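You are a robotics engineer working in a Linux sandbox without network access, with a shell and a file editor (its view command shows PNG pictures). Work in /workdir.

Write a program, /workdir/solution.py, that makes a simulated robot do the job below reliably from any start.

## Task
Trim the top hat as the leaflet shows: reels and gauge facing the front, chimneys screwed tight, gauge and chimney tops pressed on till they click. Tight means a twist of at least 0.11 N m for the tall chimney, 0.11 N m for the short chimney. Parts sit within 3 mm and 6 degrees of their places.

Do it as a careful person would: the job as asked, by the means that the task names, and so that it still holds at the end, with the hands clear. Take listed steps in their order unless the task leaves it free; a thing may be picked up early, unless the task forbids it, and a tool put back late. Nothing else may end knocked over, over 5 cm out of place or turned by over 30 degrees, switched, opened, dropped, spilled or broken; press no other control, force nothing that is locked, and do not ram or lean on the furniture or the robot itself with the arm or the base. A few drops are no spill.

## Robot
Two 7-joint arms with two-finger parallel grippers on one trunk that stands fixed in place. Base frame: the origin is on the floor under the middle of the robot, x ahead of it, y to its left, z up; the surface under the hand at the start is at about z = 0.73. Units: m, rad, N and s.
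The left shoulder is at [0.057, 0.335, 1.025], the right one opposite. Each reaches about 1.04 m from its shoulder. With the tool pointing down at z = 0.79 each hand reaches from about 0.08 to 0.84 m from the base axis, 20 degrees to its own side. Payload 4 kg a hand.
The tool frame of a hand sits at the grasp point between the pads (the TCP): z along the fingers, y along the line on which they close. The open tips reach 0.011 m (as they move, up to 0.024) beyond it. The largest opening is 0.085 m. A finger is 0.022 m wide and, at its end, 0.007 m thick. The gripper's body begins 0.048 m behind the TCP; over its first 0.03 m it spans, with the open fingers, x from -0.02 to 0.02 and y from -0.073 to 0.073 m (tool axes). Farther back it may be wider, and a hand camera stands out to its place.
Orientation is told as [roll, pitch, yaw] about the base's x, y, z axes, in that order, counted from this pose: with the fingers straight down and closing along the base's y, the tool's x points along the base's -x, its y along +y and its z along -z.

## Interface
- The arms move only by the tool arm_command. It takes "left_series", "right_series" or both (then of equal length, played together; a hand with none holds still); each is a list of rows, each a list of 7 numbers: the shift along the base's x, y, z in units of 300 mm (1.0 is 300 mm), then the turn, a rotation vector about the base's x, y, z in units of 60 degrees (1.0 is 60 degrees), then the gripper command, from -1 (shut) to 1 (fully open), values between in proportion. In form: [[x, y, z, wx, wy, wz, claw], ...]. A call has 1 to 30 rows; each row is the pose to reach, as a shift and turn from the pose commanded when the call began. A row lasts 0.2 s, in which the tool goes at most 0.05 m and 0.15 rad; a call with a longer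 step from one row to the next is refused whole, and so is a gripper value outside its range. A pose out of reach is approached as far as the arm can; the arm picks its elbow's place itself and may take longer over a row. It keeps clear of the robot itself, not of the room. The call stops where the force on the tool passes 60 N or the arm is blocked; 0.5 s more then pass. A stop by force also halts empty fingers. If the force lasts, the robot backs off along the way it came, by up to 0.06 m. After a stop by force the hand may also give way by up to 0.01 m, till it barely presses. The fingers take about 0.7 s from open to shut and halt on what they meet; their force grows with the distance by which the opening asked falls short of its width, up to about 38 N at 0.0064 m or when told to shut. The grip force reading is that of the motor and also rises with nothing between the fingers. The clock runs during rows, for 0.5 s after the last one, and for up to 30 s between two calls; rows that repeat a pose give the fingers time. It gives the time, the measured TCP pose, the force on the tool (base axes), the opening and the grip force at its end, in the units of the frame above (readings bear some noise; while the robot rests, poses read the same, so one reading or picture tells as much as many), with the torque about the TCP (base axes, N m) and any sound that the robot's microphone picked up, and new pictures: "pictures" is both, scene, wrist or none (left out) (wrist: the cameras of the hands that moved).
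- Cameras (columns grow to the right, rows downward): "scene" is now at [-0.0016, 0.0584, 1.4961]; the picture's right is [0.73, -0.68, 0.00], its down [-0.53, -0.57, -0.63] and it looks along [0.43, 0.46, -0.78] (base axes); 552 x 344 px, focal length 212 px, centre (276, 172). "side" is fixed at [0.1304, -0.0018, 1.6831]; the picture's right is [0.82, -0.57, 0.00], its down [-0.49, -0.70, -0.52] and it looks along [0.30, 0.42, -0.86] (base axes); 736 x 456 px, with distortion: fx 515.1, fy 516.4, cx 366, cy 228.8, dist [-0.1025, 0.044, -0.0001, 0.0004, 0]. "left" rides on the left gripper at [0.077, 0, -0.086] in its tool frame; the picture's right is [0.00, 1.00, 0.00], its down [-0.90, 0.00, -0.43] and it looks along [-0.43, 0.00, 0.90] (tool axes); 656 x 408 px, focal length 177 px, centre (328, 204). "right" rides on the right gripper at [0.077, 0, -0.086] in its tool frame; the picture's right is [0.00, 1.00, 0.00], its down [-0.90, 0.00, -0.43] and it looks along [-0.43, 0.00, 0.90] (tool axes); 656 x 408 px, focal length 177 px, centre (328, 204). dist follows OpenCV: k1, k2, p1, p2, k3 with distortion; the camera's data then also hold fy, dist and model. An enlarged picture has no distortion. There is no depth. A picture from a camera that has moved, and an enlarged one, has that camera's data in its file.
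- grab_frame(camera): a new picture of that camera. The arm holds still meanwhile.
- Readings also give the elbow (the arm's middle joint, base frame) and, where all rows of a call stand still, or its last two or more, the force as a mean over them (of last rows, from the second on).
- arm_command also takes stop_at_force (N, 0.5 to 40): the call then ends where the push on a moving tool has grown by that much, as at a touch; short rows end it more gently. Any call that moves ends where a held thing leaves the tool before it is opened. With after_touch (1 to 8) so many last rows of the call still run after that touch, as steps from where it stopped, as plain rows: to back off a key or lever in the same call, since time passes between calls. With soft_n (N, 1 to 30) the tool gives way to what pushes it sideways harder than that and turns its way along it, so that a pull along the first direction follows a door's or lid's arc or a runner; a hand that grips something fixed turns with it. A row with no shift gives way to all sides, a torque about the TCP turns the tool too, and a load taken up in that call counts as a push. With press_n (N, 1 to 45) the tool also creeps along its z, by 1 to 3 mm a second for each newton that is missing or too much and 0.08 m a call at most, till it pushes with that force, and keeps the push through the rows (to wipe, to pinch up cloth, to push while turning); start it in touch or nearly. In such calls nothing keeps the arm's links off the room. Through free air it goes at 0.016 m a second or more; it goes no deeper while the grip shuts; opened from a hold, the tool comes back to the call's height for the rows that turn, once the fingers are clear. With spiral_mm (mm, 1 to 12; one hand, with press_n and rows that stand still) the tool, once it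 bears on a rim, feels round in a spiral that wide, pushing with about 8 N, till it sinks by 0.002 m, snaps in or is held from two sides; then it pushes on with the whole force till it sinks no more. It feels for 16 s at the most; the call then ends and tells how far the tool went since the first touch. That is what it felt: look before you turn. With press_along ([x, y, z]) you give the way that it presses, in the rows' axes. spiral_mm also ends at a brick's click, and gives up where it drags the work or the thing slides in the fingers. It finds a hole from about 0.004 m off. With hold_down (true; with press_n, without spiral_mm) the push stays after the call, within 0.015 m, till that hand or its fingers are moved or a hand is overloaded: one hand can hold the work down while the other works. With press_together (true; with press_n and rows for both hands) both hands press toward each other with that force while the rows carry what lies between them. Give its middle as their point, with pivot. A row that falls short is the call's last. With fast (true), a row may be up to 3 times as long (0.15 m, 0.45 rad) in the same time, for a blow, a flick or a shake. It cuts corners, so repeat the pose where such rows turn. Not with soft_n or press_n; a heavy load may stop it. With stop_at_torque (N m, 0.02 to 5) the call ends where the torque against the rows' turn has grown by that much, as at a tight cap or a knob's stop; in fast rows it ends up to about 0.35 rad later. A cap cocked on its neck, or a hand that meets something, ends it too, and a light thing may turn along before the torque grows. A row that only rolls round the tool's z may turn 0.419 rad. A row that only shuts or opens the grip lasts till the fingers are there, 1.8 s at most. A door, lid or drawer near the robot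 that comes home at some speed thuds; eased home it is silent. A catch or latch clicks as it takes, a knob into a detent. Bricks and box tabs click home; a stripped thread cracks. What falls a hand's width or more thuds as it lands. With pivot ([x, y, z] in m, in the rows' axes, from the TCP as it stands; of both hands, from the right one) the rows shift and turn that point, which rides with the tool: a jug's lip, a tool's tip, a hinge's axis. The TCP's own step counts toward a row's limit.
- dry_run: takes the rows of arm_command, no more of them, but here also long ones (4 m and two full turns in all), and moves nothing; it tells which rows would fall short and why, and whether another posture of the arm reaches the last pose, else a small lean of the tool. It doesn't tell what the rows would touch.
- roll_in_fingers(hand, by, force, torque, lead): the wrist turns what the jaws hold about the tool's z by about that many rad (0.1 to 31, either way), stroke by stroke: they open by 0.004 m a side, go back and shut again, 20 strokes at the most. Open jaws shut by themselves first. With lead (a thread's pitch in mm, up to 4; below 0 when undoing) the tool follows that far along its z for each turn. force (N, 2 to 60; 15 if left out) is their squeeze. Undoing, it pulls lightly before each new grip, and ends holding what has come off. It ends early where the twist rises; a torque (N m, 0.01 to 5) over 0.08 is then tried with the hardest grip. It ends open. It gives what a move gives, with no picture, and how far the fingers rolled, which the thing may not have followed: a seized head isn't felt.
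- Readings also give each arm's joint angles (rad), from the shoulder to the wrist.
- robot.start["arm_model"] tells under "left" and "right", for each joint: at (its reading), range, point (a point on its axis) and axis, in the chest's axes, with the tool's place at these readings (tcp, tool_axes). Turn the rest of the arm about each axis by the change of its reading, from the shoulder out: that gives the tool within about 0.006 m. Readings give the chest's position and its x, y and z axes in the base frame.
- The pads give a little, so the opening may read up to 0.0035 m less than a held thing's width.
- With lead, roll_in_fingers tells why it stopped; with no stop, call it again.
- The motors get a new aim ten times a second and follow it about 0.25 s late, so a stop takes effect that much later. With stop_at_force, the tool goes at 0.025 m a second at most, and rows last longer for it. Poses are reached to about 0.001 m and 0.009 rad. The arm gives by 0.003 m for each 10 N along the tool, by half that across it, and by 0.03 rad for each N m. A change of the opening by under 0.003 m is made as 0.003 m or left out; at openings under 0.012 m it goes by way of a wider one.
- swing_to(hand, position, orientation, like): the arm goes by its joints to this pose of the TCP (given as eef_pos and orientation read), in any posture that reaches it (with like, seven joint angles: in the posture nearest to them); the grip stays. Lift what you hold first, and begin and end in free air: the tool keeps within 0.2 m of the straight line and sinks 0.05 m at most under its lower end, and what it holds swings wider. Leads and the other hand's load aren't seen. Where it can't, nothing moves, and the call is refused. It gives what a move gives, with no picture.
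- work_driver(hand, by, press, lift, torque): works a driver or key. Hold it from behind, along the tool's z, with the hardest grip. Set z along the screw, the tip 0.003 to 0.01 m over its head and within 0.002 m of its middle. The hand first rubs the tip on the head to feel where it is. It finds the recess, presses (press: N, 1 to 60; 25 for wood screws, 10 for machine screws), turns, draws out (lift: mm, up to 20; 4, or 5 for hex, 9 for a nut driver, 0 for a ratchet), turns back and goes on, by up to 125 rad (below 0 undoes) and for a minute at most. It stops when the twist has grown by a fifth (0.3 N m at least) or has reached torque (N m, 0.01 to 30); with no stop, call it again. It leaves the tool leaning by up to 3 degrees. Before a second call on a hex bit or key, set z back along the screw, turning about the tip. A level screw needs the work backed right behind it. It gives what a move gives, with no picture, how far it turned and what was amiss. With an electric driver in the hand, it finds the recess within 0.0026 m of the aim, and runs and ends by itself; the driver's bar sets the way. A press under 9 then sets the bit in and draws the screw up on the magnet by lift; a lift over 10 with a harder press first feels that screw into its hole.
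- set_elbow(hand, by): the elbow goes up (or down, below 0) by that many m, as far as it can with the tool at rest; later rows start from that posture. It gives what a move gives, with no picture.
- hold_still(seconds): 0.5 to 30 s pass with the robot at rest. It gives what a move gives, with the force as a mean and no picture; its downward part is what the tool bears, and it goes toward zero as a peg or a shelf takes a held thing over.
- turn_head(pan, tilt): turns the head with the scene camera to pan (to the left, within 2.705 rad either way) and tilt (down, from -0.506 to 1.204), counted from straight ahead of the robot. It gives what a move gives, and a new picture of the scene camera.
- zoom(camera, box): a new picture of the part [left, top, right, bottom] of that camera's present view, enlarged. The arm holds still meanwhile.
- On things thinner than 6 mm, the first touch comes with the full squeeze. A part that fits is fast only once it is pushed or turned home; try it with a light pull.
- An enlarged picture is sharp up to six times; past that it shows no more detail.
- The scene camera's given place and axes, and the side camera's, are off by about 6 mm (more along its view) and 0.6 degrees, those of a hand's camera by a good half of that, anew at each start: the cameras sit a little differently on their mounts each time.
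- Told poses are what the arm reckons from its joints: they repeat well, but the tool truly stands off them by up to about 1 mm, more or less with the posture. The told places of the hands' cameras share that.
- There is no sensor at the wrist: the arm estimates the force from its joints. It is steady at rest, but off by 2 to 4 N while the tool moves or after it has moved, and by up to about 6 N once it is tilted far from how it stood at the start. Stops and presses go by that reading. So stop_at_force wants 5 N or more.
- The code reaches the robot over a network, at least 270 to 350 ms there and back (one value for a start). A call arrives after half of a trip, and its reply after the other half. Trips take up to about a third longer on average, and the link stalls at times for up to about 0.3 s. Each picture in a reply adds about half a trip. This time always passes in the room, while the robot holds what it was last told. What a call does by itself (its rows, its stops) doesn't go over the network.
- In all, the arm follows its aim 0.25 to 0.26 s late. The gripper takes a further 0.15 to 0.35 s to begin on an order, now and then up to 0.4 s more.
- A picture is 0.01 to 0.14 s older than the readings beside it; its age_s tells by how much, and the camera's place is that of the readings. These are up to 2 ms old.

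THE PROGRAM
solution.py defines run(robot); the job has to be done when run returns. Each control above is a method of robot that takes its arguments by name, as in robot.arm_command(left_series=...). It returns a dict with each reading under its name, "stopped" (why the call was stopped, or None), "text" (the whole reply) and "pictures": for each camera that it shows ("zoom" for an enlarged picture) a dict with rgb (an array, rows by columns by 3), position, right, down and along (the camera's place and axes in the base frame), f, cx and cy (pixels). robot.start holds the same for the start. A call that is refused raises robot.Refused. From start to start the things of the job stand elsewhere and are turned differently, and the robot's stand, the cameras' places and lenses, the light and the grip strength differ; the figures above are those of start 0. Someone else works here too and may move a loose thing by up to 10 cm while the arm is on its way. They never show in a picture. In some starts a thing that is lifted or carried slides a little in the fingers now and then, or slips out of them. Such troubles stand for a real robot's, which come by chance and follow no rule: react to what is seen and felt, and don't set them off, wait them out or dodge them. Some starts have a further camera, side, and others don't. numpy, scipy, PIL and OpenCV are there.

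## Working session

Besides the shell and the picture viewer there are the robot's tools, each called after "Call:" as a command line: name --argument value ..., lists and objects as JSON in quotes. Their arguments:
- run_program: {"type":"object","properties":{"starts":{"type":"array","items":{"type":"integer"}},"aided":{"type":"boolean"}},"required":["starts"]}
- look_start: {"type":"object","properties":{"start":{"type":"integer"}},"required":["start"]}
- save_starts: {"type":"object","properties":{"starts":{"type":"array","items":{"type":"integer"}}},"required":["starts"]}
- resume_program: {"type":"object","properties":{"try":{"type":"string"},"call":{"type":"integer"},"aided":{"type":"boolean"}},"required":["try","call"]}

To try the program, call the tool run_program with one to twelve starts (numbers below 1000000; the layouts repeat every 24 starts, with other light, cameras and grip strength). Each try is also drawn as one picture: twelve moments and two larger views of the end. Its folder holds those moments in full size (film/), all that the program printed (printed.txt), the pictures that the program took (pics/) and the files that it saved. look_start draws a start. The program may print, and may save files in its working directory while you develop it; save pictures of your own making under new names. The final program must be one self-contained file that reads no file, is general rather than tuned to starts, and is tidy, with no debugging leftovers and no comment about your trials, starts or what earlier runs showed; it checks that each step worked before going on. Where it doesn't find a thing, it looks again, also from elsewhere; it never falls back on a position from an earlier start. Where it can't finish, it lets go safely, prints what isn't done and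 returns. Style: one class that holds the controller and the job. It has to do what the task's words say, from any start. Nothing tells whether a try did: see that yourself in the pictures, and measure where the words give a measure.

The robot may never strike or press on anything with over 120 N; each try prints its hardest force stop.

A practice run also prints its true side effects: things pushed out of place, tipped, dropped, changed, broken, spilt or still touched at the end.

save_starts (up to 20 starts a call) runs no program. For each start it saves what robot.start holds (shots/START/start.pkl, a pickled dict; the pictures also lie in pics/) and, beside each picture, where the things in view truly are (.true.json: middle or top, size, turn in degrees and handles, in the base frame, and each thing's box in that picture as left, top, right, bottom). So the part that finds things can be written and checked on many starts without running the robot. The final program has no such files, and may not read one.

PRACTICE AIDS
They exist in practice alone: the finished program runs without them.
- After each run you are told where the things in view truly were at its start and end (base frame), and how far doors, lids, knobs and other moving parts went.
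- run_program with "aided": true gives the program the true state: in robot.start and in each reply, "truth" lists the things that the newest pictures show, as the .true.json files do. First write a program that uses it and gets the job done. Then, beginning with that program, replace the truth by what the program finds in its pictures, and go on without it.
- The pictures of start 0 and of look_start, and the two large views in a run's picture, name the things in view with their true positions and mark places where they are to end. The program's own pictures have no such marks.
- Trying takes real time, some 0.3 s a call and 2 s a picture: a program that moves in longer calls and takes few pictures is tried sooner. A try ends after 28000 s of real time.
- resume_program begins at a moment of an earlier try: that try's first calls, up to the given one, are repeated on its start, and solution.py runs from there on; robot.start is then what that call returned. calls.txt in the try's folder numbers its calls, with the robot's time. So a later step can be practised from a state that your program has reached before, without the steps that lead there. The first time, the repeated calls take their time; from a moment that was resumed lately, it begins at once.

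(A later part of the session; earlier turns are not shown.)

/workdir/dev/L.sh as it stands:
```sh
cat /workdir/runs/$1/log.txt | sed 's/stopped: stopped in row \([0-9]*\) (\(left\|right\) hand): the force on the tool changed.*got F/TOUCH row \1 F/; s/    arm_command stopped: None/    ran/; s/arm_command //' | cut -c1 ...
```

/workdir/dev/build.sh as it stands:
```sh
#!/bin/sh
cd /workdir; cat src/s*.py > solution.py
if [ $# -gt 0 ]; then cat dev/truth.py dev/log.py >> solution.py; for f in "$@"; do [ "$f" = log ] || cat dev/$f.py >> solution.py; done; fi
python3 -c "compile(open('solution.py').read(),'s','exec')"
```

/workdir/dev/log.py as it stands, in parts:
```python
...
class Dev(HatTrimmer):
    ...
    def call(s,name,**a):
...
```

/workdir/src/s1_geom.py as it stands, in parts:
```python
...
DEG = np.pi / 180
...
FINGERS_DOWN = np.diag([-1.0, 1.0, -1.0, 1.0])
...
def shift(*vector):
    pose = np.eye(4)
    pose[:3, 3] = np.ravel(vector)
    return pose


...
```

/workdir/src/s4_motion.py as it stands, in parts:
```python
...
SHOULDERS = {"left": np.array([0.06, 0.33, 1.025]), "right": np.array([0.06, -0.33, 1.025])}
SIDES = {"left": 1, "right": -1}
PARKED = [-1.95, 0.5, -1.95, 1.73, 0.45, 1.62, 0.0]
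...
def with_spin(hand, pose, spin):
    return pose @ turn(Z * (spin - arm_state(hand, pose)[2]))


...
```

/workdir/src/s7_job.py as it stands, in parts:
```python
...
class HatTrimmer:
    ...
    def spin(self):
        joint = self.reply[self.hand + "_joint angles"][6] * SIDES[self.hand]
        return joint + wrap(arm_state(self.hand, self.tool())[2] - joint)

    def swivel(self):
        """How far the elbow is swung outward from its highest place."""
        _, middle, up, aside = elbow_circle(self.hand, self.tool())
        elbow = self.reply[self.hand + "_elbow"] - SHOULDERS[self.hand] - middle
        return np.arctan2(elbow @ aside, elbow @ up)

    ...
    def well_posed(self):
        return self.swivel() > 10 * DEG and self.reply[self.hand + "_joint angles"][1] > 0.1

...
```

```bash
cd /workdir; cat src/s5*.py; cat dev/log.py; cat dev/truth.py | head -50
```

```text
# ---------------------------------------------------------------- pictures

REACHES = (6, 4, 2.5, 1.5, 1.5)


def camera_pose(picture):
    pose = shift(picture["position"])
    pose[:3, :3] = Rotation.from_matrix(np.column_stack([picture[k] for k in ("right", "down", "along")])).as_matrix()
    return pose


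def make_view(picture, camera, screens=()):
    """A picture with its camera's pose and the fields that searches read, blank where the screens stand."""
    rgb = picture["rgb"]
    view = Record(rgb=rgb, camera=camera, f=picture["f"], centre=np.array([picture["cx"], picture["cy"]]) - 0.5,
                  size=np.array(rgb.shape[1::-1]), screens=screens, smaller={})
    smooth = cv2.GaussianBlur(np.log(rgb.astype(np.float32) + 30), (0, 0), 0.9)
    gx, gy = (cv2.Sobel(smooth, cv2.CV_32F, *order, scale=1 / 8) for order in ((1, 0), (0, 1)))
    xx, yy, xy = (np.sum(product, 2) for product in (gx * gx, gy * gy, gx * gy))
    view.noise = max(float(np.percentile(xx + yy, 40)), 2e-5)
    view.gradient = np.dstack([xx - yy, 2 * xy, xx + yy])
    for solid in screens:
        hull = cv2.convexHull(np.int32(project(view, surface(solid, 0.02)) + 0.5))
        cv2.fillConvexPoly(view.gradient, hull, (0, 0, 0))
        cv2.polylines(view.gradient, [hull], True, (0, 0, 0), int(view.f / 90) + 4)
    view.grain = view.gradient[..., :2] / (view.gradient[..., 2:] + 12 * view.noise)
    return view


def reduced(view, point, pixel):
    """The view, made smaller till a pixel covers about that length at the point."""
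    factor = round(2 * pixel * view.f / np.linalg.norm(point - view.camera[:3, 3])) / 2
    if factor <= 1:
        return view
    if factor not in view.smaller:
        cx, cy = (view.centre + 0.5) / factor
        rgb = cv2.resize(view.rgb, None, fx=1 / factor, fy=1 / factor, interpolation=cv2.INTER_AREA)
        view.smaller[factor] = make_view(dict(rgb=rgb, f=view.f / factor, cx=cx, cy=cy), view.camera, view.screens)
    return view.smaller[factor]


def project(view, points, camera=None):
    camera = view.camera if camera is None else camera
    q = (points - camera[:3, 3]) @ camera[:3, :3]
    return view.centre + view.f * q[..., :2] / np.maximum(q[..., 2:], 1e-3)


def inside(view, pixels, border=3):
    return np.all((pixels > border) & (pixels < view.size - 1 - border), -1)


def in_sight(view, points, screens, margin=0.15 * MM):
    return inside(view, project(view, points)) & ~hidden([*screens, *view.screens], points, view.camera[:3, 3], margin)


def sample(field, pixels):
    grid = pixels.astype(np.float32).reshape(-1, pixels.shape[-2], 2)
    return cv2.remap(field, grid, None, cv2.INTER_LINEAR).reshape(*pixels.shape[:-1], -1)


def seen_edges(view, solids, pose, pitch, screens=()):
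    """Visible edge points about `pitch` pixels apart, their pixels and the edges' normals there."""
    eye, solids = view.camera[:3, 3], placed(solids, pose)
    spacing = pitch * np.linalg.norm(solids[-1].middle - eye) / view.f
    points, directions = edges(solids, eye, spacing, [*view.screens, *screens])
    pixels = project(view, points)
    tangent = unit(project(view, points + directions * 1e-4) - pixels)
    return points, pixels, tangent[:, ::-1] * (1, -1)


def doubled(normals):
    return np.column_stack([normals[:, 0] ** 2 - normals[:, 1] ** 2, 2 * normals[:, 0] * normals[:, 1]])


def match_edges(view, pixels, normals, reach):
    """For each edge point the offset along its normal of the picture's likeliest edge, and its quality."""
    steps = np.arange(-int(2 * reach) - 2, int(2 * reach) + 3)
    g = sample(view.gradient, pixels[:, None] + steps[:, None] * normals[:, None])
    aligned = np.sum(g[..., :2] * doubled(normals)[:, None], -1)
    strength = np.sqrt(np.maximum(aligned + g[..., 2], 0))
    before, here, after = strength[:, :-2], strength[:, 1:-1], strength[:, 2:]
    quality = np.maximum(aligned / (g[..., 2] + 12 * view.noise), 0)[:, 1:-1] ** 2
    quality *= (here >= before) & (here > after)
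    best = np.argmax(quality * here ** 0.3 * np.exp(-0.5 * (steps[1:-1] / reach) ** 2), 1)
    rows = np.arange(len(best))
    a, b, c = before[rows, best], here[rows, best], after[rows, best]
    return steps[1:-1][best] + np.clip(0.5 * (a - c) / (a - 2 * b + c - 1e-12), -0.5, 0.5), quality[rows, best]


def fit_edges(views, solids, model, spread, screens=(), reaches=REACHES):
    """Finds the parameters with which the solids' edges lie on the pictures' edges.

    model(parameters) gives the solids' pose and each view's camera; `spread` is how far each
    parameter is likely to be from zero. Returns the parameters and the share of edges that fit.
    """
    spread, x = np.array(spread), np.zeros(len(spread))
    share = 0.0
    for reach in reaches:
        pose, cameras = model(x * spread)
        matches = []
        for k, camera in enumerate(cameras):
            view = Record(**{**vars(views[k]), "camera": camera})
            points, pixels, normals = seen_edges(view, solids, pose, 4, screens)
            keep = inside(view, pixels, 2 * reach + 3)
            keep[keep] = view.gradient[np.int32(pixels[keep, 1]), np.int32(pixels[keep, 0]), 2] > 0
            if keep.sum() >= 12:
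                offset, quality = match_edges(view, pixels[keep], normals[keep], reach)
                goal = pixels[keep] + offset[:, None] * normals[keep]
                matches.append((k, apply(inverse(pose), points[keep]), goal, normals[keep], quality))
        if not matches:
            return x * spread, 0.0
        quality = np.concatenate([match[-1] for match in matches])

        def misfit(x):
            pose, cameras = model(x * spread)
            return np.concatenate([np.sum((project(views[k], apply(pose, points), cameras[k]) - goal) * normals, 1)
                                   for k, points, goal, normals, _ in matches])

        error = misfit(x)
        slope = np.column_stack([(misfit(x + 1e-3 * e) - error) * 1e3 for e in np.eye(len(x))])
        step = np.zeros(len(x))
        for _ in range(6):
            weight = 0.15 * quality / (1 + ((error + slope @ step) / (0.6 * reach)) ** 2) ** 2
            step = -np.linalg.solve(slope.T @ (slope * weight[:, None]) + np.eye(len(x)),
                                    slope.T @ (weight * error) + x)
        x = x + step
        share = np.mean(np.sqrt(quality) * np.exp(-0.5 * (misfit(x) / 1.3) ** 2))
    return x * spread, share


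def fit_pose(views, solids, pose, spread, screens=(), reaches=REACHES):
    """Refines a pose; `spread` is the doubt about its shift and its turn. Views may disagree by a little."""
    views = [reduced(view, apply(pose, solids[-1].middle), 0.45 * MM) for view in views]

    def model(x):
        slips = np.reshape(x[6:], (-1, 2)) if len(views) > 1 else [(0, 0)]
        return nudge(pose, x[:6]), [view.camera @ shift(*slip, 0) for view, slip in zip(views, slips)]

    spread = [*spread, *[0.6 * MM] * (2 * len(views) * (len(views) > 1))]
    step, share = fit_edges(views, solids, model, spread, screens, reaches)
    return nudge(pose, step[:6]), share


def grid(radius, step, axis=Z):
    """Offsets that fill a square across the axis."""
    marks = np.arange(-int(radius / step), int(radius / step) + 1) * step
    return np.stack(np.meshgrid(marks, marks), -1).reshape(-1, 2) @ np.eye(3)[axis == 0]


def search(views, solids, poses, offsets, step, screens=()):
    """How well the pictures' grain runs along the solids' edges, for each pose shifted by each offset."""
    total, count = np.zeros((2, len(poses), len(offsets)))
    for view in views:
        view = reduced(view, apply(poses[0], solids[-1].middle), step / 1.7)
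        moves = np.float32(offsets @ view.camera[:3, :3])[:, None]
        for k, pose in enumerate(poses):
            points, _, normals = seen_edges(view, solids, pose, 3, screens)
            if len(points):
                q = np.float32(apply(inverse(view.camera), points)) + moves
                pixels = q[..., :2] * (view.f / np.maximum(q[..., 2:], 1e-3)) + np.float32(view.centre)
                total[k] += sample(view.grain, pixels).reshape(len(offsets), -1) @ np.float32(doubled(normals)).ravel()
                count[k] += inside(view, pixels, 0).sum(1)
    return total / (count + 0.25 * count.max() + 10)


def turned(pose, point, swing, solids, step, axis=Z):
    """The pose turned about a point by up to `swing` either way, in turns that move the solids by a step."""
    arm = max(np.linalg.norm(np.cross(apply(pose, s.middle) - point, axis)) + 0.7 * s.size for s in solids)
    count = int(swing * arm / (1.5 * step) + 0.5)
    return [turn(axis * swing * k / max(count, 1), point) @ pose for k in range(-count, count + 1)]


def track(views, solids, poses, radius, step, spread, screens=(), axis=Z):
    """Searches round the poses, then fits; returns the best pose and the share of edges that fit."""
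    offsets = grid(radius, step, axis)
    scores = search(views, solids, poses, offsets, step, screens) - 0.03 * np.linalg.norm(offsets, axis=1) / radius
    which, where = np.unravel_index(np.argmax(scores), scores.shape)
    return fit_pose(views, solids, shift(offsets[where]) @ poses[which], spread, screens)


def imprint(view, kind, pose):
    """Where a picture shows a part's edges and markings, in the part's frame, and the grain there.

    None if too little of the part shows.
    """
    view, solids = reduced(view, apply(pose, kind.mark), 0.5 * MM), placed(kind.solids, pose)
    rims, pixels, normals = seen_edges(view, kind.solids, pose, 3 if kind is BAND else 1)
    keep = in_sight(view, rims, (), -1.5 * MM)
    if keep.sum() < 100:
        return None
    rims, normals = rims[keep], normals[keep]
    offset, quality = match_edges(view, pixels[keep], normals, 2.5)
    depth = apply(inverse(view.camera), rims)[:, 2]
    rims += ((offset * depth / view.f)[:, None] * normals) @ view.camera[:3, :2].T
    faces = skin(solids, (1.2 if kind is BAND else 0.6) * MM)
    faces = faces[in_sight(view, faces, solids) & in_sight(view, faces, (), -1.5 * MM)]
    faces = faces[np.unique(np.round(project(view, faces)), axis=0, return_index=True)[1]]
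    grain = sample(view.grain, project(view, faces)[:, None])[:, 0]
    best = np.argsort(-np.linalg.norm(grain, axis=1))[:min(500, len(faces) // 2)]
    return Record(points=apply(inverse(pose), np.vstack([rims, faces[best]])),
                  grain=np.vstack([doubled(normals) * quality[:, None], grain[best]]))


def follow(view, kind, marks, known, pivot):
    """The pose to which a held part has slid or swivelled between the pads, by where its imprint fits."""
    view = reduced(view, apply(known, kind.mark), 0.5 * MM)

    def fits(pose, offsets):
        pixels = project(view, apply(pose, marks.points) + offsets[:, None])
        return sample(view.grain, pixels).reshape(len(offsets), -1) @ marks.grain.ravel() / np.sum(marks.grain ** 2)

    pose, still = known, np.zeros((1, 3))
    for radius, step, swing in ((14 * MM, 0.7 * MM, (6 if kind is BAND else 25) * DEG), (MM, 0.2 * MM, 1.5 * DEG)):
        offsets, options = grid(radius, step, Y), turned(pose, pivot, swing, kind.solids, step, Y)
        merit = np.array([fits(option, offsets) - 0.2 * np.linalg.norm(difference(pose, option)[1]) for option in options])
        which, where = np.unravel_index(np.argmax(merit - 8 * np.linalg.norm(offsets, axis=1)), merit.shape)
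        pose = shift(offsets[where]) @ options[which]
    slide = np.linalg.norm(apply(pose, kind.mark) - apply(known, kind.mark))
    return pose if fits(pose, still) > max(fits(known, still) + min(0.08 + 15 * slide, 0.2), 0.42) else known




# ================================================================ dev logging
import pickle, time, re
def pack(view):
    d={k:v for k,v in vars(view).items() if k in('camera','f','centre','screens')}
    d['png']=cv2.imencode('.png',view.rgb)[1]; return d
class Dev(HatTrimmer):
    def __init__(s,robot):
        super().__init__(robot); s.T=list(robot.start.get('truth') or []); s.n=0; s.ncall=0; s.fresh=[]; s.t0=time.time()
    def say(s,*a): print('[%d|%.0f]'%(s.ncall,s.reply['time']),*a,file=open('log.txt','a'))
    def call(s,name,**a):
        s.ncall+=1; r=super().call(name,**a)
        if r.get('truth') is not None and name in('zoom','grab_frame'):
            s.fresh=list(r['truth']); names={t['name'] for t in s.fresh}
            s.T=s.fresh+[t for t in s.T if t['name'] not in names or ('feather' in t['name'] and not any(np.linalg.norm(np.subtract(t['centre'],o['centre']))<.02 for o in s.fresh))]
        extra=[l for l in r['text'].split('\n') if re.search('heard|reach',l,re.I)]
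        if name=='swing_to': s.say('swing',s.hand,np.round(r[s.hand+'_joint angles'],2),'psi %.0f'%(s.swivel()/DEG))
        if (r.get('stopped') and 'stop_at_torque' not in a) or extra:
            s.say('   ',name,'stopped:',r.get('stopped'),'F',np.round(r.get(s.hand+'_wrist_force',0),1),extra or '')
        return r
    def picture(s,points,margin):
        v=super().picture(points,margin); s.n+=1
        pickle.dump(dict(view=pack(v),tool=s.tool(),hand=s.hand,width=s.width(),mount=s.mount[s.hand],truth=s.fresh,allT=s.T,call=s.ncall,
             by=[f.name for f in __import__('traceback').extract_stack()][::-1][1:6],on_hat=list(s.on_hat),
             things={k:(t.pose,t.entry) for k,t in s.things.items()},held=s.held and dict(vars(s.held))),open('v%03d.pkl'%s.n,'wb'))
        return v
    def vs(s,name):
        t=s.things.get(name); return versus(s.T,name,t.shape,t.pose) if t and s.T else ''
    def calibrate(s):
        m=s.mount[s.hand]; super().calibrate(); d,w=difference(m,s.mount[s.hand])
        s.say('calibrated',s.hand,s.calibrated,np.round(d*1e3,1),np.round(w/DEG,2),s.vs('hat'))
    def find_hat(s):
        super().find_hat(); s.say('hat',s.vs('hat'))
    def locate(s,name,view,*a,**k):
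        n0=len(SHARES); before=s.things[name].pose; ok=super().locate(name,view,*a,**k); d,w=difference(before,s.things[name].pose)
        s.say('  locate v%d'%s.n,name,ok,*['%.2f'%x for x in SHARES[n0:]],'moved',np.round(d*1e3,1),'%.1f'%(w[2]/DEG),'err',s.vs(name),*(['yaws',[t and t['yaw'] for t in (true_of(s.fresh,n) for n in('hat','short chimney','tall chimney'))]] if len(a)>2 else [])); return ok
    def home_in(s,place,view):
        sp=s.where(place)[:3,3]; r=super().home_in(place,view); s.say('  home_in',r,'%.2f'%SHARES[-1],np.round((s.where(place)[:3,3]-sp)*1e3,1)); return r
    def look_in_hand(s):
        n0=s.n; h=s.held; before=h.pose; ref=not h.imprint; super().look_in_hand(); k=s.things[h.name].shape; m=shift(k.mark); P=s.tool()@h.pose
        c=centre_of(h.name,k,P); t=true_of(s.fresh,h.name,c)
        s.say('  %s v%d'%('BLIND' if n0==s.n else 'ref' if ref else 'inhand',s.n),'' if before is h.pose else 'SLID %s'%np.round(np.r_[difference(before@m,h.pose@m)][[0,2,4]]/(MM,MM,DEG),1),t and 'true-est tool %s tilt %d/%.0f'%(np.round((t['centre']-c)@s.tool()[:3,:3]*1e3,1),t['tilt'],tilt(P)/DEG))
    def plan(s,name):
        t0=time.time(); m=super().plan(name); lean=lambda T:np.arccos(min(1,-T[2,2]))/DEG; P=s.things[name].pose@m.grasp
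        s.say('PLAN',name,m.hand,'lean %.0f/%.0f'%(lean(P),lean(m.goal)),'w %.1f'%(m.width*1e3),'' if m.place is LEAFLET[name] else '(stop)','%.1fs'%(time.time()-t0)); return m
    def grip(s,opening):
        w=super().grip(opening)
        if not opening and not getattr(s,'tw',0): s.say('  grip %.1f'%(w*1e3))
        return w
    def put(s,place,goal):
        super().put(place,goal); s.say('  put: above goal',np.round((s.tool()@s.held.pose-s.where(place))[:3,3]*1e3,1))
    def seating(s,name):
        r=super().seating(name); s.say('  seating v%d'%s.n,name,r[1],*['%.2f'%x for x in SHARES[-3:]],s.seated(name)); return r
    def seated(s,name):
        h=true_of(s.T,'hat'); 
        if h is None or name not in s.things: return ''
        H=flat_pose(*h['centre'][:2],BOARD_TOP,h['yaw']*DEG); t=true_of(s.T,name,s.things[name].pose[:3,3])
        return t and 'TRUE in hat %s foot %.0f yaw %.0f tilt %d'%(np.round(apply(inverse(H),t['centre'])*1e3).astype(int),(t['foot_top_z'][0]-BOARD_TOP)*1e3,wrap((t['yaw']-h['yaw'])*DEG)/DEG,t['tilt'])
    def press(s,name):
        s.save(); s.say('PRESS',name)
        try: super().press(name)
        finally: s.say('  pressed lean %.0f'%(np.arccos(min(1,-s.tool()[2,2]))/DEG),s.snapped)
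    def save(s):
        d={k:v for k,v in vars(s).items() if k not in('robot','reply','things','mistakes','t0','lens')}
        d['things']={k:(t.pose,t.entry) for k,t in s.things.items()}; d['lens']={h:{k:v for k,v in l.items() if k!='truth'} for h,l in s.lens.items()}
        d['where_']=list(s.reply['left_eef_pos'])+list(s.reply['right_eef_pos']); pickle.dump(d,open('state_%d_%d.pkl'%(s.ncall,s.reply['time']*10),'wb'))
    def bring(s,name): s.tw=[]; s.save(); s.say('BRING',name); super().bring(name)
    def screw(s,name):
        s.save(); s.say('SCREW',name); s.tw=[0]
        try: super().screw(name)
        finally: s.say('  winds',*s.tw[1:]); s.say('  screwed',name in s.tight,'lean %.0f'%(np.arccos(min(1,-s.tool()[2,2]))/DEG),s.seated(name),'hat',true_of(s.T,'hat') and true_of(s.T,'hat')['yaw'])
    def wind(s,axis,by,sink=0.0,feeling=False):
        g=super().wind(axis,by,sink,feeling); r=s.reply
        if by>0: s.tw.append('%.0f%s/%.1f/%.0f'%(g/DEG,'!'*bool(r['stopped']),s.width()*1e3,r[s.hand+'_wrist_force'][2]))
        return g
    def review(s):
        n0=len(SHARES); b=s.things['board'].pose; r=super().review(); s.say('  REVIEW',r,*['%.2f'%x for x in SHARES[n0:]],'board',np.round(np.r_[difference(b,s.things['board'].pose)][[0,1,5]]/(MM,MM,DEG),1),*[k+' '+s.vs(k) for k in ('gauge','left feather') if r and k in s.things]); return r
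    def drag(s,name,move,pose,mark): super().drag(name,move,pose,mark); s.say('  dragged',name,s.vs(name),'to goal',np.round(np.r_[difference(s.things[name].pose,pose)][[0,1,5]]/(MM,MM,DEG),1))
    def slide_hat(s,pose,name): s.save(); s.say('SLIDE',name); super().slide_hat(pose,name); s.say('  hat',s.vs('hat'))
    def fit(s,name):
        if name not in s.done: super().fit(name)
    def get_ready(s):
        if 'board' not in s.things: super().get_ready()
    def find_card(s):
        super().find_card(); r=inverse(s.things['hat'].pose)@s.things['leaflet'].pose; s.say('card v%d %.2f'%(s.n,LAST[0]),np.round(r[:2,3]*1e3),'%.1f'%(heading(r)/DEG))
    def look_over(s,spots,eyes,height,margin):
        n=s.n; r=super().look_over(spots,eyes,height,margin); s.say('round' if height>0.27 else 'close',n+1,s.n,s.hand,np.round(apply(inverse(s.things['board'].pose),spots[0])*1e3)[:2],s.missing()[:5]); return r
    def accept(s,views,sight,least):
        old=set(s.things); super().accept(views,sight,least)
        for k in s.things:
            if k not in old: s.things[k].share=max(x[0] for x in sight if x[2] is s.things[k].pose)
    def survey(s,names):
        try: HatTrimmer.survey(s,names)
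        finally:
            ok=[]
            for k,v in s.things.items():
                if k in names:
                    c=centre_of(k,v.shape,v.pose); t=true_of(s.T,k,c); sh=getattr(v,'share',0)
                    if t is None or np.linalg.norm(c-t['centre'])>0.003 or abs(tilt(v.pose)/DEG-t['tilt'])>4 or (v.shape.fold<=2 and abs(wrap((heading(v.pose)-t['yaw']*DEG)*v.shape.fold))>12*DEG): s.say('  found',k,s.vs(k),'%.2f'%sh)
                    else: ok.append('%s %.2f'%(k[:3]+k[-1],sh))
            s.say('  ok',*ok,'missing',s.missing())
_init=Trouble.__init__
def _loud(self,*a):
    _init(self,*a)
    if DEV and a[0]!='too many tries':
        DEV[0].say('TROUBLE',*a); COUNT[0]+=1
        if COUNT[0]>PATIENCE: raise Quit(a[0])
class Quit(Exception): pass
COUNT=[0]; PATIENCE=12; RESUME=None
def restored(robot,path,cls=None):
    s=object.__new__(cls or Dev); d=pickle.load(open(path,'rb')); kinds={**KIT,'hat':HAT,'board':BOARD,'leaflet':CARD}
    d.setdefault('snapped',False); d.setdefault('settled','cone' in d['on_hat']); d.setdefault('done',[n for n in d['on_hat'][1:] if not LEAFLET[n].joint or n in d['tight']])
    vars(s).update(d); s.things={k:Record(shape=kinds[k],pose=p,entry=e) for k,(p,e) in d['things'].items()}
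    s.robot,s.reply,s.mistakes,s.t0=robot,robot.start,[],time.time(); return s
Trouble.__init__=_loud; DEV=[]
LAST=[0]; SHARES=[]
_fit_edges=fit_edges
def fit_edges(*a,**k):
    r=_fit_edges(*a,**k); LAST[0]=r[1]; SHARES.append(r[1]); return r
def state_for(robot):
    import glob,os
    now=robot.start['time']; T=[t for t in robot.start.get('truth') or [] if t['name']=='felt top hat']
    F=[f for f in glob.glob('/workdir/runs/*/state_*_*.pkl') if abs(int(f[:-4].split('_')[-1])-now*10)<8]
    def score(f):
        d=pickle.load(open(f,'rb'))
        if 'where_' in d: return (np.linalg.norm(np.subtract(d['where_'],robot.start['left_eef_pos']+robot.start['right_eef_pos']))>0.002,-os.path.getmtime(f))
        return (0.5+(T and np.linalg.norm(d['things']['hat'][0][:2,3]-T[0]['centre'][:2])>0.01),-os.path.getmtime(f))
    f=min(F,key=score); print('resumed from',f,now); return restored(robot,f)
def run(robot):
    DEV.append(state_for(robot) if robot.start['time']>1 else Dev(robot))
    try: DEV[0].run()
    except (Trouble,Quit) as e: print('FAILED',e)
    print('real %.0f s, sim %.0f s, pictures %d'%(time.time()-DEV[0].t0,DEV[0].reply['time'],DEV[0].n))
NAMES={'hat':'felt top hat','band':'leather hatband','plate':'crown plate','cone':'cone cowl','ball':'ball whistle','gauge':'steam gauge','board':'grey project board'}
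def true_of(T,name,near=None):
    key=NAMES.get(name, 'copper feather' if name.endswith(' feather') else name.replace(' reel',' thread reel'))
    c=[t for t in T if t['name']==key]
    if near is not None and c: return min(c,key=lambda t:np.linalg.norm(np.array(t['centre'])-near))
    return c[0] if c else None
def centre_of(name,kind,pose):
    if name=='hat': return apply(pose,(0,0,0.055))
    if name=='band': return apply(pose,(0,-0.0148,0.017))
    return apply(pose,(kind.points.min(0)+kind.points.max(0))/2*(0,0,1))
def versus(T,name,kind,pose):
    if name in('board','leaflet') or 'holder' in name: return ''
    c=centre_of(name,kind,pose); t=true_of(T,name,c)
    if t is None: return 'notruth'
    d=(c-t['centre'])*1e3
    s='d(%.1f %.1f %.1f)'%tuple(d)+' tilt %.0f/%d'%(tilt(pose)/DEG,t['tilt'])
    if kind.fold<=2: s+=' dyaw %.1f'%(wrap((heading(pose)-t['yaw']*DEG)*kind.fold)/kind.fold/DEG)
    return s
```

```bash
cd /workdir; sh dev/L.sh 046_start12 220 | tail -14; echo; sed -n 190,215p runs/046_start12/calls.txt | cut -c1-330; echo; sh dev/L.sh 046_start14 220 | tail -12;  sed -n 455,470p runs/046_start14/calls.txt | cut -c1-330; grep -h swing runs/04*/log.txt | head -40; ls runs/046_start12 | grep -v '^v' | head -50
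```

```text
[205|506]   screwed False lean 0  hat None
[205|506] SCREW short chimney
[206|506] TROUBLE the robot refused swing_to: it found no way there; nothing moved
[206|506]   winds
[206|506]   screwed False lean 0  hat None
[206|506] SCREW short chimney
[207|506] TROUBLE the robot refused swing_to: it found no way there; nothing moved
[207|506]   winds
[207|506]   screwed False lean 0  hat None
[207|506] SCREW short chimney
[208|506] TROUBLE the robot refused swing_to: it found no way there; nothing moved
[208|506]   winds
[208|506]   screwed False lean 0  hat None
[209|506] TROUBLE the robot refused swing_to: it found no way there; nothing moved

190 478.5 s zoom
191 479.8 s arm_command
192 482.2 s arm_command
193 483.6 s arm_command
194 483.9 s zoom
195 485.6 s arm_command
196 489.5 s arm_command
197 489.8 s zoom
198 492.6 s zoom
199 494.9 s arm_command
200 496.9 s arm_command
201 498.3 s arm_command
202 499.9 s arm_command
203 500.2 s zoom
204 505.6 s arm_command

[461|1116]   seating v127 gauge True 0.50 0.45 0.57 
[461|1116] PRESS gauge
[463|1124] TROUBLE the robot refused swing_to: it found no way there; nothing moved
[463|1124]   pressed lean 0 False
[463|1124] PRESS gauge
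[464|1124] TROUBLE the robot refused swing_to: it found no way there; nothing moved
[464|1124]   pressed lean 0 False
[464|1124] PRESS gauge
[465|1124] TROUBLE the robot refused swing_to: it found no way there; nothing moved
[465|1124]   pressed lean 0 False
[465|1124] TROUBLE the robot refused swing_to: it found no way there; nothing moved
[466|1124] TROUBLE the robot refused swing_to: it found no way there; nothing moved
455 1105.2 s zoom
456 1108.3 s zoom
457 1110.7 s arm_command
458 1112.9 s arm_command
459 1114.4 s arm_command
460 1115.8 s arm_command
461 1116.2 s zoom
462 1123.7 s arm_command
[2|11] swing right [-1.84  0.48 -1.84  1.67  0.46  1.61  0.05] psi 43
[339|639] swing left [-1.85  0.48 -1.85  1.68  0.46  1.6   0.04] psi 43
[359|666] swing left [-1.84  0.48 -1.84  1.67  0.46  1.61  0.04] psi 43
[17|43] swing left [-1.84  0.48 -1.85  1.67  0.46  1.6   0.04] psi 44
[52|206] swing right [-1.85  0.48 -1.85  1.68  0.46  1.6   0.04] psi 43
[201|528] swing left [-1.85  0.48 -1.85  1.68  0.46  1.6   0.04] psi 43
[373|945] swing right [-1.85  0.47 -1.85  1.68  0.46  1.6   0.04] psi 43
[1|9] swing right [-1.84  0.48 -1.84  1.67  0.46  1.6   0.05] psi 43
[2|17] swing left [-1.83  0.48 -1.84  1.67  0.46  1.61  0.04] psi 44
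[381|1024] swing left [-1.84  0.48 -1.85  1.67  0.46  1.6   0.04] psi 43
[403|958] swing left [-1.84  0.48 -1.84  1.67  0.46  1.61  0.04] psi 43
[2|12] swing left [-1.84  0.48 -1.84  1.67  0.45  1.6   0.05] psi 43
[174|554] swing left [-1.84  0.47 -1.84  1.67  0.46  1.6   0.04] psi 43
[393|1066] swing left [-1.84  0.48 -1.84  1.67  0.46  1.61  0.04] psi 43
[484|1258] swing left [-1.84  0.48 -1.84  1.67  0.46  1.61  0.04] psi 43
[1|8] swing right [-1.84  0.47 -1.84  1.67  0.46  1.61  0.05] psi 43
[2|17] swing left [-1.84  0.48 -1.85  1.68  0.46  1.61  0.04] psi 43
[13|40] swing left [-1.86  0.48 -1.86  1.68  0.46  1.6   0.04] psi 43
[1|8] swing right [-1.84  0.48 -1.84  1.67  0.46  1.6   0.05] psi 43
[2|16] swing left [-1.84  0.48 -1.85  1.68  0.46  1.61  0.04] psi 43
[1|8] swing right [-1.84  0.47 -1.84  1.67  0.45  1.6   0.06] psi 43
[2|17] swing left [-1.84  0.48 -1.85  1.67  0.46  1.61  0.04] psi 43
[13|41] swing left [-1.85  0.47 -1.84  1.67  0.45  1.6   0.05] psi 43
[391|838] swing left [-1.84  0.48 -1.84  1.67  0.46  1.6   0.04] psi 43
[2|11] swing right [-1.85  0.48 -1.85  1.67  0.46  1.6   0.04] psi 43
[39|109] swing right [-1.84  0.48 -1.85  1.68  0.46  1.61  0.04] psi 44
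[405|863] swing left [-1.84  0.48 -1.84  1.67  0.46  1.61  0.05] psi 43
[446|1003] swing right [-1.85  0.47 -1.85  1.68  0.46  1.6   0.04] psi 43
[497|1181] swing right [-1.85  0.47 -1.84  1.67  0.45  1.6   0.05] psi 43
[1|8] swing right [-1.85  0.47 -1.84  1.68  0.45  1.6   0.05] psi 42
[2|17] swing left [-1.84  0.48 -1.84  1.68  0.46  1.61  0.04] psi 43
[1|9] swing right [-1.84  0.48 -1.85  1.67  0.46  1.61  0.04] psi 44
[69|234] swing left [-1.85  0.47 -1.84  1.67  0.45  1.6   0.05] psi 42
[170|432] swing left [-1.84  0.48 -1.85  1.67  0.46  1.61  0.04] psi 43
[205|506] TROUBLE the robot refused swing_to: it found no way there; nothing moved
[206|506] TROUBLE the robot refused swing_to: it found no way there; nothing moved
[207|506] TROUBLE the robot refused swing_to: it found no way there; nothing moved
[208|506] TROUBLE the robot refused swing_to: it found no way there; nothing moved
[209|506] TROUBLE the robot refused swing_to: it found no way there; nothing moved
[2|11] swing right [-1.84  0.48 -1.84  1.67  0.46  1.6   0.04] psi 43
calls.txt
film
film.png
log.txt
pics
printed.txt
solution.py
state_102_3100.pkl
state_117_3359.pkl
state_132_3633.pkl
state_147_3890.pkl
state_168_4236.pkl
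state_187_4706.pkl
state_203_4999.pkl
state_205_5056.pkl
state_206_5056.pkl
state_207_5056.pkl
state_48_1649.pkl
state_57_1889.pkl
state_67_2146.pkl
state_87_2803.pkl
```

View /workdir/runs/046_start12/film.png

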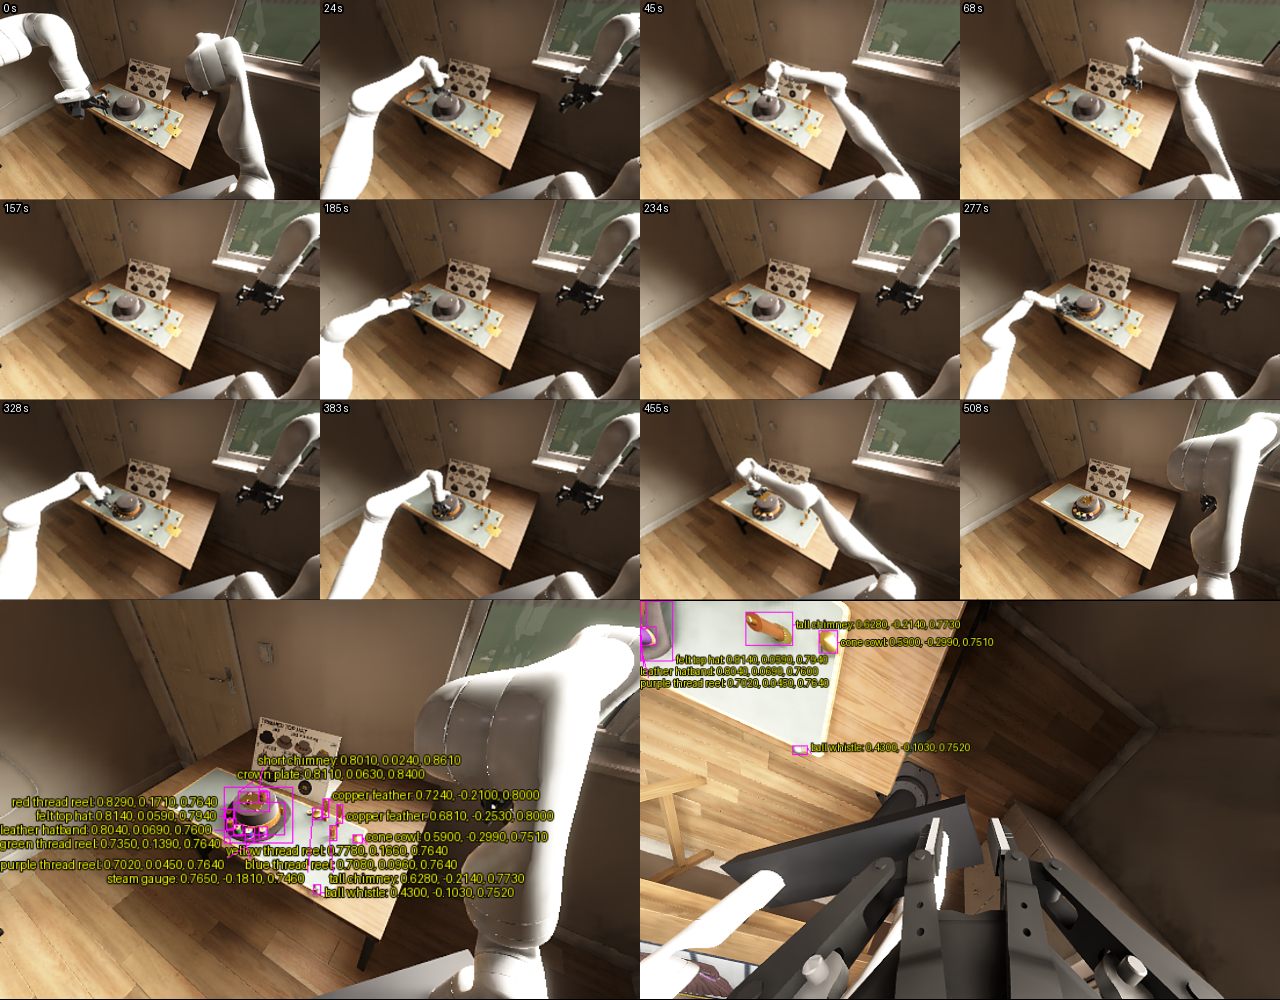

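```bash
cd /workdir; sh dev/L.sh 046_start12 200 | sed -n '/BRING plate/,/SCREW/p' | head -50; grep -c set_elbow runs/046_start12/calls.txt; grep -n 'set_elbow\|swing' runs/046_start12/calls.txt | tr '\n' ';'; ls runs/046_start12/film; cat runs/046_start12/printed.txt
```

```text
[168|424] BRING plate
[168|424] PLAN plate right lean 30/30 w 20.0  0.0s
[170|432] swing left [-1.84  0.48 -1.85  1.67  0.46  1.61  0.04] psi 43
[173|441]   locate v63 plate True 0.70 0.70 moved [ 0.2 -0.4  0. ] -0.1 err 
[176|446]   grip 19.6
[177|446]   ref v64  None
[181|457]   inhand v65  None
[182|457]   locate v66 hat True 0.47 0.47 0.60 moved [-2.2  0.7  0. ] -1.3 err 
[184|468]   put: above goal [ 0.9 -0.2  0.9]
[187|471]   locate v67 hat True 0.50 0.51 0.70 moved [ 1.7 -0.7  0. ] -0.2 err 
[187|471]   seating v67 plate True 0.83 0.82 0.52 
[187|471] BRING short chimney
[187|471] PLAN short chimney right lean 30/30 w 26.0  0.1s
[190|478]   locate v68 short chimney True 0.74 0.74 moved [ 0.1 -0.7  0. ] -0.0 err 
[193|484]   grip 26.8
[194|484]   ref v69 SLID [-0.1 -0.1 -0. ] None
[197|490]   inhand v70  None
[198|490]   locate v71 hat True 0.74 0.74 0.78 moved [-0.4  0.4  0. ] -0.0 err 
[200|497]   put: above goal [ 0.3 -0.4  4.6]
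[203|500]   locate v72 hat True 0.77 0.77 0.91 moved [-1.   0.1  0. ] -0.0 err 
[203|500]   seating v72 short chimney True 0.65 0.65 0.49 
[203|500] SCREW short chimney
7
1:1 9.2 s swing_to;2:2 12.2 s set_elbow;9:9 26.6 s set_elbow;58:58 195.3 s set_elbow;69:69 233.7 s swing_to;70:70 235.2 s set_elbow;78:78 253.3 s set_elbow;170:170 431.5 s swing_to;171:171 433.6 s set_elbow;189:189 478.2 s set_elbow;00_0s.png
01_24s.png
02_45s.png
03_68s.png
04_157s.png
05_185s.png
06_234s.png
07_277s.png
08_328s.png
09_383s.png
10_455s.png
11_508s.png
Stopped: the robot refused swing_to: it found no way there; nothing moved.
Not done: short chimney, tall chimney, cone, ball, gauge, right feather, left feather.
real 770 s, sim 506 s, pictures 72
```

```bash
cd /workdir; ls dev/x*.py | tr '\n' ' '; cat > dev/x30.py <<'EOF'


def run(robot):
    s=Dev(robot)
    def show(tag):
        for h in SHOULDERS:
            s.hand=h; print(tag,h,np.round(s.reply[h+'_joint angles'],2),'psi %.0f'%(s.swivel()/DEG),'spin %.2f'%s.spin(),np.round(s.reply[h+'_eef_pos'],3),np.round(s.reply[h+'_elbow'],3))
    show('start')
    print(robot.start.get('arm_model'))
    s.hand=next(h for h in SHOULDERS if not (setattr(s,'hand',h) or s.well_posed())); h=s.hand
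    def swing(off,spin,like):
        spot = shift(SHOULDERS[h] + np.array(off)*(1,SIDES[h],1)) @ FINGERS_DOWN
        angles = Rotation.from_matrix((with_spin(h, spot, spin) @ FINGERS_DOWN)[:3, :3]).as_euler("xyz")
        try:
            s.call("swing_to", hand=h, position=spot[:3, 3].tolist(), orientation=angles.tolist(), like=like)
        except Trouble as e:
            print(off,spin,like,e); return False
        show('swung %s'%(off,)); s.hand=h; return s.well_posed()
    for a in [((0.25,0.165,0.08),0,PARKED),((0.25,0.165,0.08),s.spin(),PARKED[:6]+[s.reply[h+'_joint angles'][6]]),((0.25,0.165,-0.05),0,PARKED),((0.4,0.2,-0.05),0,[-1.2,0.7,-1.2,1.3,0.6,1.6,0]),((0.4,0.2,0.08),0,[-1.2,0.7,-1.2,1.3,0.6,1.6,0])]:
        if swing(*a): break
EOF
dev/build.sh log x30
```

```text
dev/x1.py dev/x10.py dev/x11.py dev/x2.py dev/x3.py dev/x4.py dev/x5.py dev/x6.py dev/x7.py dev/x8.py dev/x9.py 
```

Call:
resume_program --try "046_start12" --call 204

```text
start 12: the program crashed; ended at 506 s after 0 calls; force stops 0; side effects: none; picture: runs/047_start12/film.png
truly, at the start (base frame, m): felt top hat middle [0.814, 0.059, 0.794], turned -135.0 degrees; leather hatband middle [1.028, 0.327, 0.756], turned 88.0 degrees; red thread reel middle [0.552, -0.045, 0.757], turned 146.0 degrees; yellow thread reel middle [0.62, 0.04, 0.757], turned -135.0 degrees; green thread reel middle [0.51, -0.075, 0.757], turned -142.0 degrees; blue thread reel middle [0.578, -0.002, 0.757], turned -135.0 degrees; purple thread reel middle [0.553, -0.112, 0.757], turned -135.0 degrees; copper feather middle [0.724, -0.21, 0.8], turned -135.0 degrees; copper feather middle [0.681, -0.253, 0.8], turned -135.0 degrees; crown plate middle [0.515, -0.232, 0.748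], turned 36.0 degrees; tall chimney middle [0.628, -0.214, 0.773], turned -135.0 degrees; cone cowl middle [0.59, -0.299, 0.751], turned 60.0 degrees; short chimney middle [0.582, -0.169, 0.762], turned -135.0 degrees; ball whistle middle [0.43, -0.103, 0.752], turned -54.0 degrees; steam gauge middle [0.765, -0.181, 0.746], turned -100.0 degrees
truly, at the end (base frame, m): felt top hat middle [0.814, 0.059, 0.794], turned -135.0 degrees; leather hatband middle [0.804, 0.069, 0.76], turned -135.0 degrees; red thread reel middle [0.829, 0.171, 0.764], turned -156.0 degrees; yellow thread reel middle [0.778, 0.166, 0.764], turned -131.0 degrees; green thread reel middle [0.735, 0.139, 0.764], turned -98.0 degrees; blue thread reel middle [0.708, 0.096, 0.764], turned -109.0 degrees; purple thread reel middle [0.702, 0.045, 0.764], turned -84.0 degrees; copper feather middle [0.724, -0.21, 0.8], turned -135.0 degrees; copper feather middle [0.681, -0.253, 0.8], turned -135.0 degrees; crown plate middle [0.811, 0.063, 0.84], turned -134.0 degrees; tall chimney middle [0.628, -0.214, 0.773], turned -135.0 degrees; cone cowl middle [0.59, -0.299, 0.751], turned 60.0 degrees; short chimney middle [0.801, 0.024, 0.861], turned -133.0 degrees; ball whistle middle [0.43, -0.103, 0.752], turned -54.0 degrees; steam gauge middle [0.765, -0.181, 0.746], turned -100.0 degrees
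Traceback (most recent call last):
  File "solution.py", line 2139, in run
    s=Dev(robot)
  File "solution.py", line 2011, in __init__
    super().__init__(robot); s.T=list(robot.start.get('truth') or []); s.n=0; s.ncall=0; s.fresh=[]; s.t0=time.time()
    ~~~~~~~~~~~~~~~~^^^^^^^
  File "solution.py", line 970, in __init__
    self.lens = {hand: robot.start["pictures"][hand] for hand in SHOULDERS}
                       ~~~~~~~~~~~~~~~~~~~~~~~^^^^^^
KeyError: 'left'
```

```bash
cd /workdir; sed -i 's/    s=Dev(robot)/    s=state_for(robot)/' dev/x30.py; dev/build.sh log x30
```

```text
(no output)
```

Call:
resume_program --try "046_start12" --call 204

```text
start 12: the program ran to its end; ended at 516 s after 4 calls; force stops 0; side effects: none; picture: runs/048_start12/film.png
truly, at the start (base frame, m): felt top hat middle [0.814, 0.059, 0.794], turned -135.0 degrees; leather hatband middle [1.028, 0.327, 0.756], turned 88.0 degrees; red thread reel middle [0.552, -0.045, 0.757], turned 146.0 degrees; yellow thread reel middle [0.62, 0.04, 0.757], turned -135.0 degrees; green thread reel middle [0.51, -0.075, 0.757], turned -142.0 degrees; blue thread reel middle [0.578, -0.002, 0.757], turned -135.0 degrees; purple thread reel middle [0.553, -0.112, 0.757], turned -135.0 degrees; copper feather middle [0.724, -0.21, 0.8], turned -135.0 degrees; copper feather middle [0.681, -0.253, 0.8], turned -135.0 degrees; crown plate middle [0.515, -0.232, 0.748], turned 36.0 degrees; tall chimney middle [0.628, -0.214, 0.773], turned -135.0 degrees; cone cowl middle [0.59, -0.299, 0.751], turned 60.0 degrees; short chimney middle [0.582, -0.169, 0.762], turned -135.0 degrees; ball whistle middle [0.43, -0.103, 0.752], turned -54.0 degrees; steam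 gauge middle [0.765, -0.181, 0.746], turned -100.0 degrees
truly, at the end (base frame, m): felt top hat middle [0.814, 0.059, 0.794], turned -135.0 degrees; leather hatband middle [0.804, 0.069, 0.76], turned -135.0 degrees; red thread reel middle [0.829, 0.171, 0.764], turned -156.0 degrees; yellow thread reel middle [0.778, 0.166, 0.764], turned -131.0 degrees; green thread reel middle [0.735, 0.139, 0.764], turned -98.0 degrees; blue thread reel middle [0.708, 0.096, 0.764], turned -109.0 degrees; purple thread reel middle [0.702, 0.045, 0.764], turned -84.0 degrees; copper feather middle [0.724, -0.21, 0.8], turned -135.0 degrees; copper feather middle [0.681, -0.253, 0.8], turned -135.0 degrees; crown plate middle [0.811, 0.063, 0.84], turned -134.0 degrees; tall chimney middle [0.628, -0.214, 0.773], turned -135.0 degrees; cone cowl middle [0.59, -0.299, 0.751], turned 60.0 degrees; short chimney middle [0.801, 0.024, 0.861], turned -133.0 degrees; ball whistle middle [0.43, -0.103, 0.752], turned -54.0 degrees; steam gauge middle [0.765, -0.181, 0.746], turned -100.0 degrees
1.84  0.48 -1.85  1.67  0.46  1.6   0.04] psi 43 spin 0.00 [0.31  0.495 1.105] [-0.004  0.507  1.401]
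start right [ 0.86  0.41  2.01  1.72  2.77 -1.6  -2.26] psi -40 spin 0.35 [ 0.31  -0.495  1.105] [ 0.185 -0.208  1.408]
{'left': {'at': [0.05847, 0.25744, -0.49777, 1.36101, 0.12217, 1.55073, 2.59722], 'range': [[-3.05433, 3.05433], [-2.19911, 2.19911], [-3.05433, 3.05433], [0.03491, 2.53073], [-3.05433, 3.05433], [-2.04204, 2.04204], [-3.05433, 3.05433]], 'point': [[0.06, 0.33, -0.1284], [0.0603, 0.3354, 0.0], [0.1142, 0.3386, 0.2034], [0.1644, 0.3301, 0.4077], [0.3394, 0.2167, 0.4048], [0.4299, 0.1617, 0.403], [0.4302, 0.1614, 0.2355]], 'axis': [[0.0, 0.0, -1.0], [0.0584, 0.9983, 0.0], [0.2542, -0.0149, 0.967], [0.5122, 0.8502, -0.1216], [0.8554, -0.5178, -0.0174], [0.5178, 0.8555, 0.0003], [0.0024, -0.0011, -1.0]], 'slides': [False, False, False, False, False, False, False], 'tcp': [0.4306, 0.1612, 0.0935], 'tool_axes': [[-1.0, -0.0001, -0.0024], [-0.0001, 1.0, -0.0011], [0.0024, -0.0011, -1.0]]}, 'right': {'at': [0.65328, 0.57683, 1.15087, 1.48091, -0.52779, 1.42262, -2.62794], 'range': [[-3.05433, 3.05433], [-2.19911, 2.19911], [-3.05433, 3.05433], [0.03491, 2.53073], [-3.05433, 3.05433], [-2.04204, 2.04204], [-3.05433, 3.05433]], 'point': [[0.06, -0.33, -0.1284], [0.0633, -0.3343, 0.0], [0.1583, -0.2696, 0.1763], [0.2517, -0.1948, 0.3495], [0.4336, -0.291, 0.3158], [0.525, -0.3423, 0.3004], [0.5253, -0.3422, 0.1329]], 'axis': [[0.0, 0.0, 1.0], [-0.6078, 0.7941, 0.0], [-0.4331, -0.3315, -0.8382], [0.36, 0.7889, -0.498], [-0.8619, 0.4856, 0.1462], [0.4909, 0.8712, 0.0002], [-0.0014, 0.0005, 1.0]], 'slides': [False, False, False, False, False, False, False], 'tcp': [0.5255, -0.3423, -0.0091], 'tool_axes': [[-1.0, -0.0005, -0.0014], [-0.0005, 1.0, -0.0005], [0.0014, -0.0005, -1.0]]}}
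(0.25, 0.165, 0.08) 0 [-1.95, 0.5, -1.95, 1.73, 0.45, 1.62, 0.0] the robot refused swing_to: it found no way there; nothing moved
(0.25, 0.165, 0.08) 0.34881803651094456 [-1.95, 0.5, -1.95, 1.73, 0.45, 1.62, -2.255] the robot refused swing_to: it found no way there; nothing moved
(0.25, 0.165, -0.05) 0 [-1.95, 0.5, -1.95, 1.73, 0.45, 1.62, 0.0] the robot refused swing_to: it found no way there; nothing moved
swung (0.4, 0.2, -0.05) left [-1.84  0.48 -1.85  1.67  0.46  1.6   0.04] psi 43 spin 0.00 [0.31  0.495 1.105] [-0.004  0.507  1.402]
swung (0.4, 0.2, -0.05) right [-1.15  0.68 -1.19  1.58  0.64  1.33  0.05] psi 42 spin -0.00 [ 0.46  -0.53   0.975] [ 0.156 -0.571  1.356]
```

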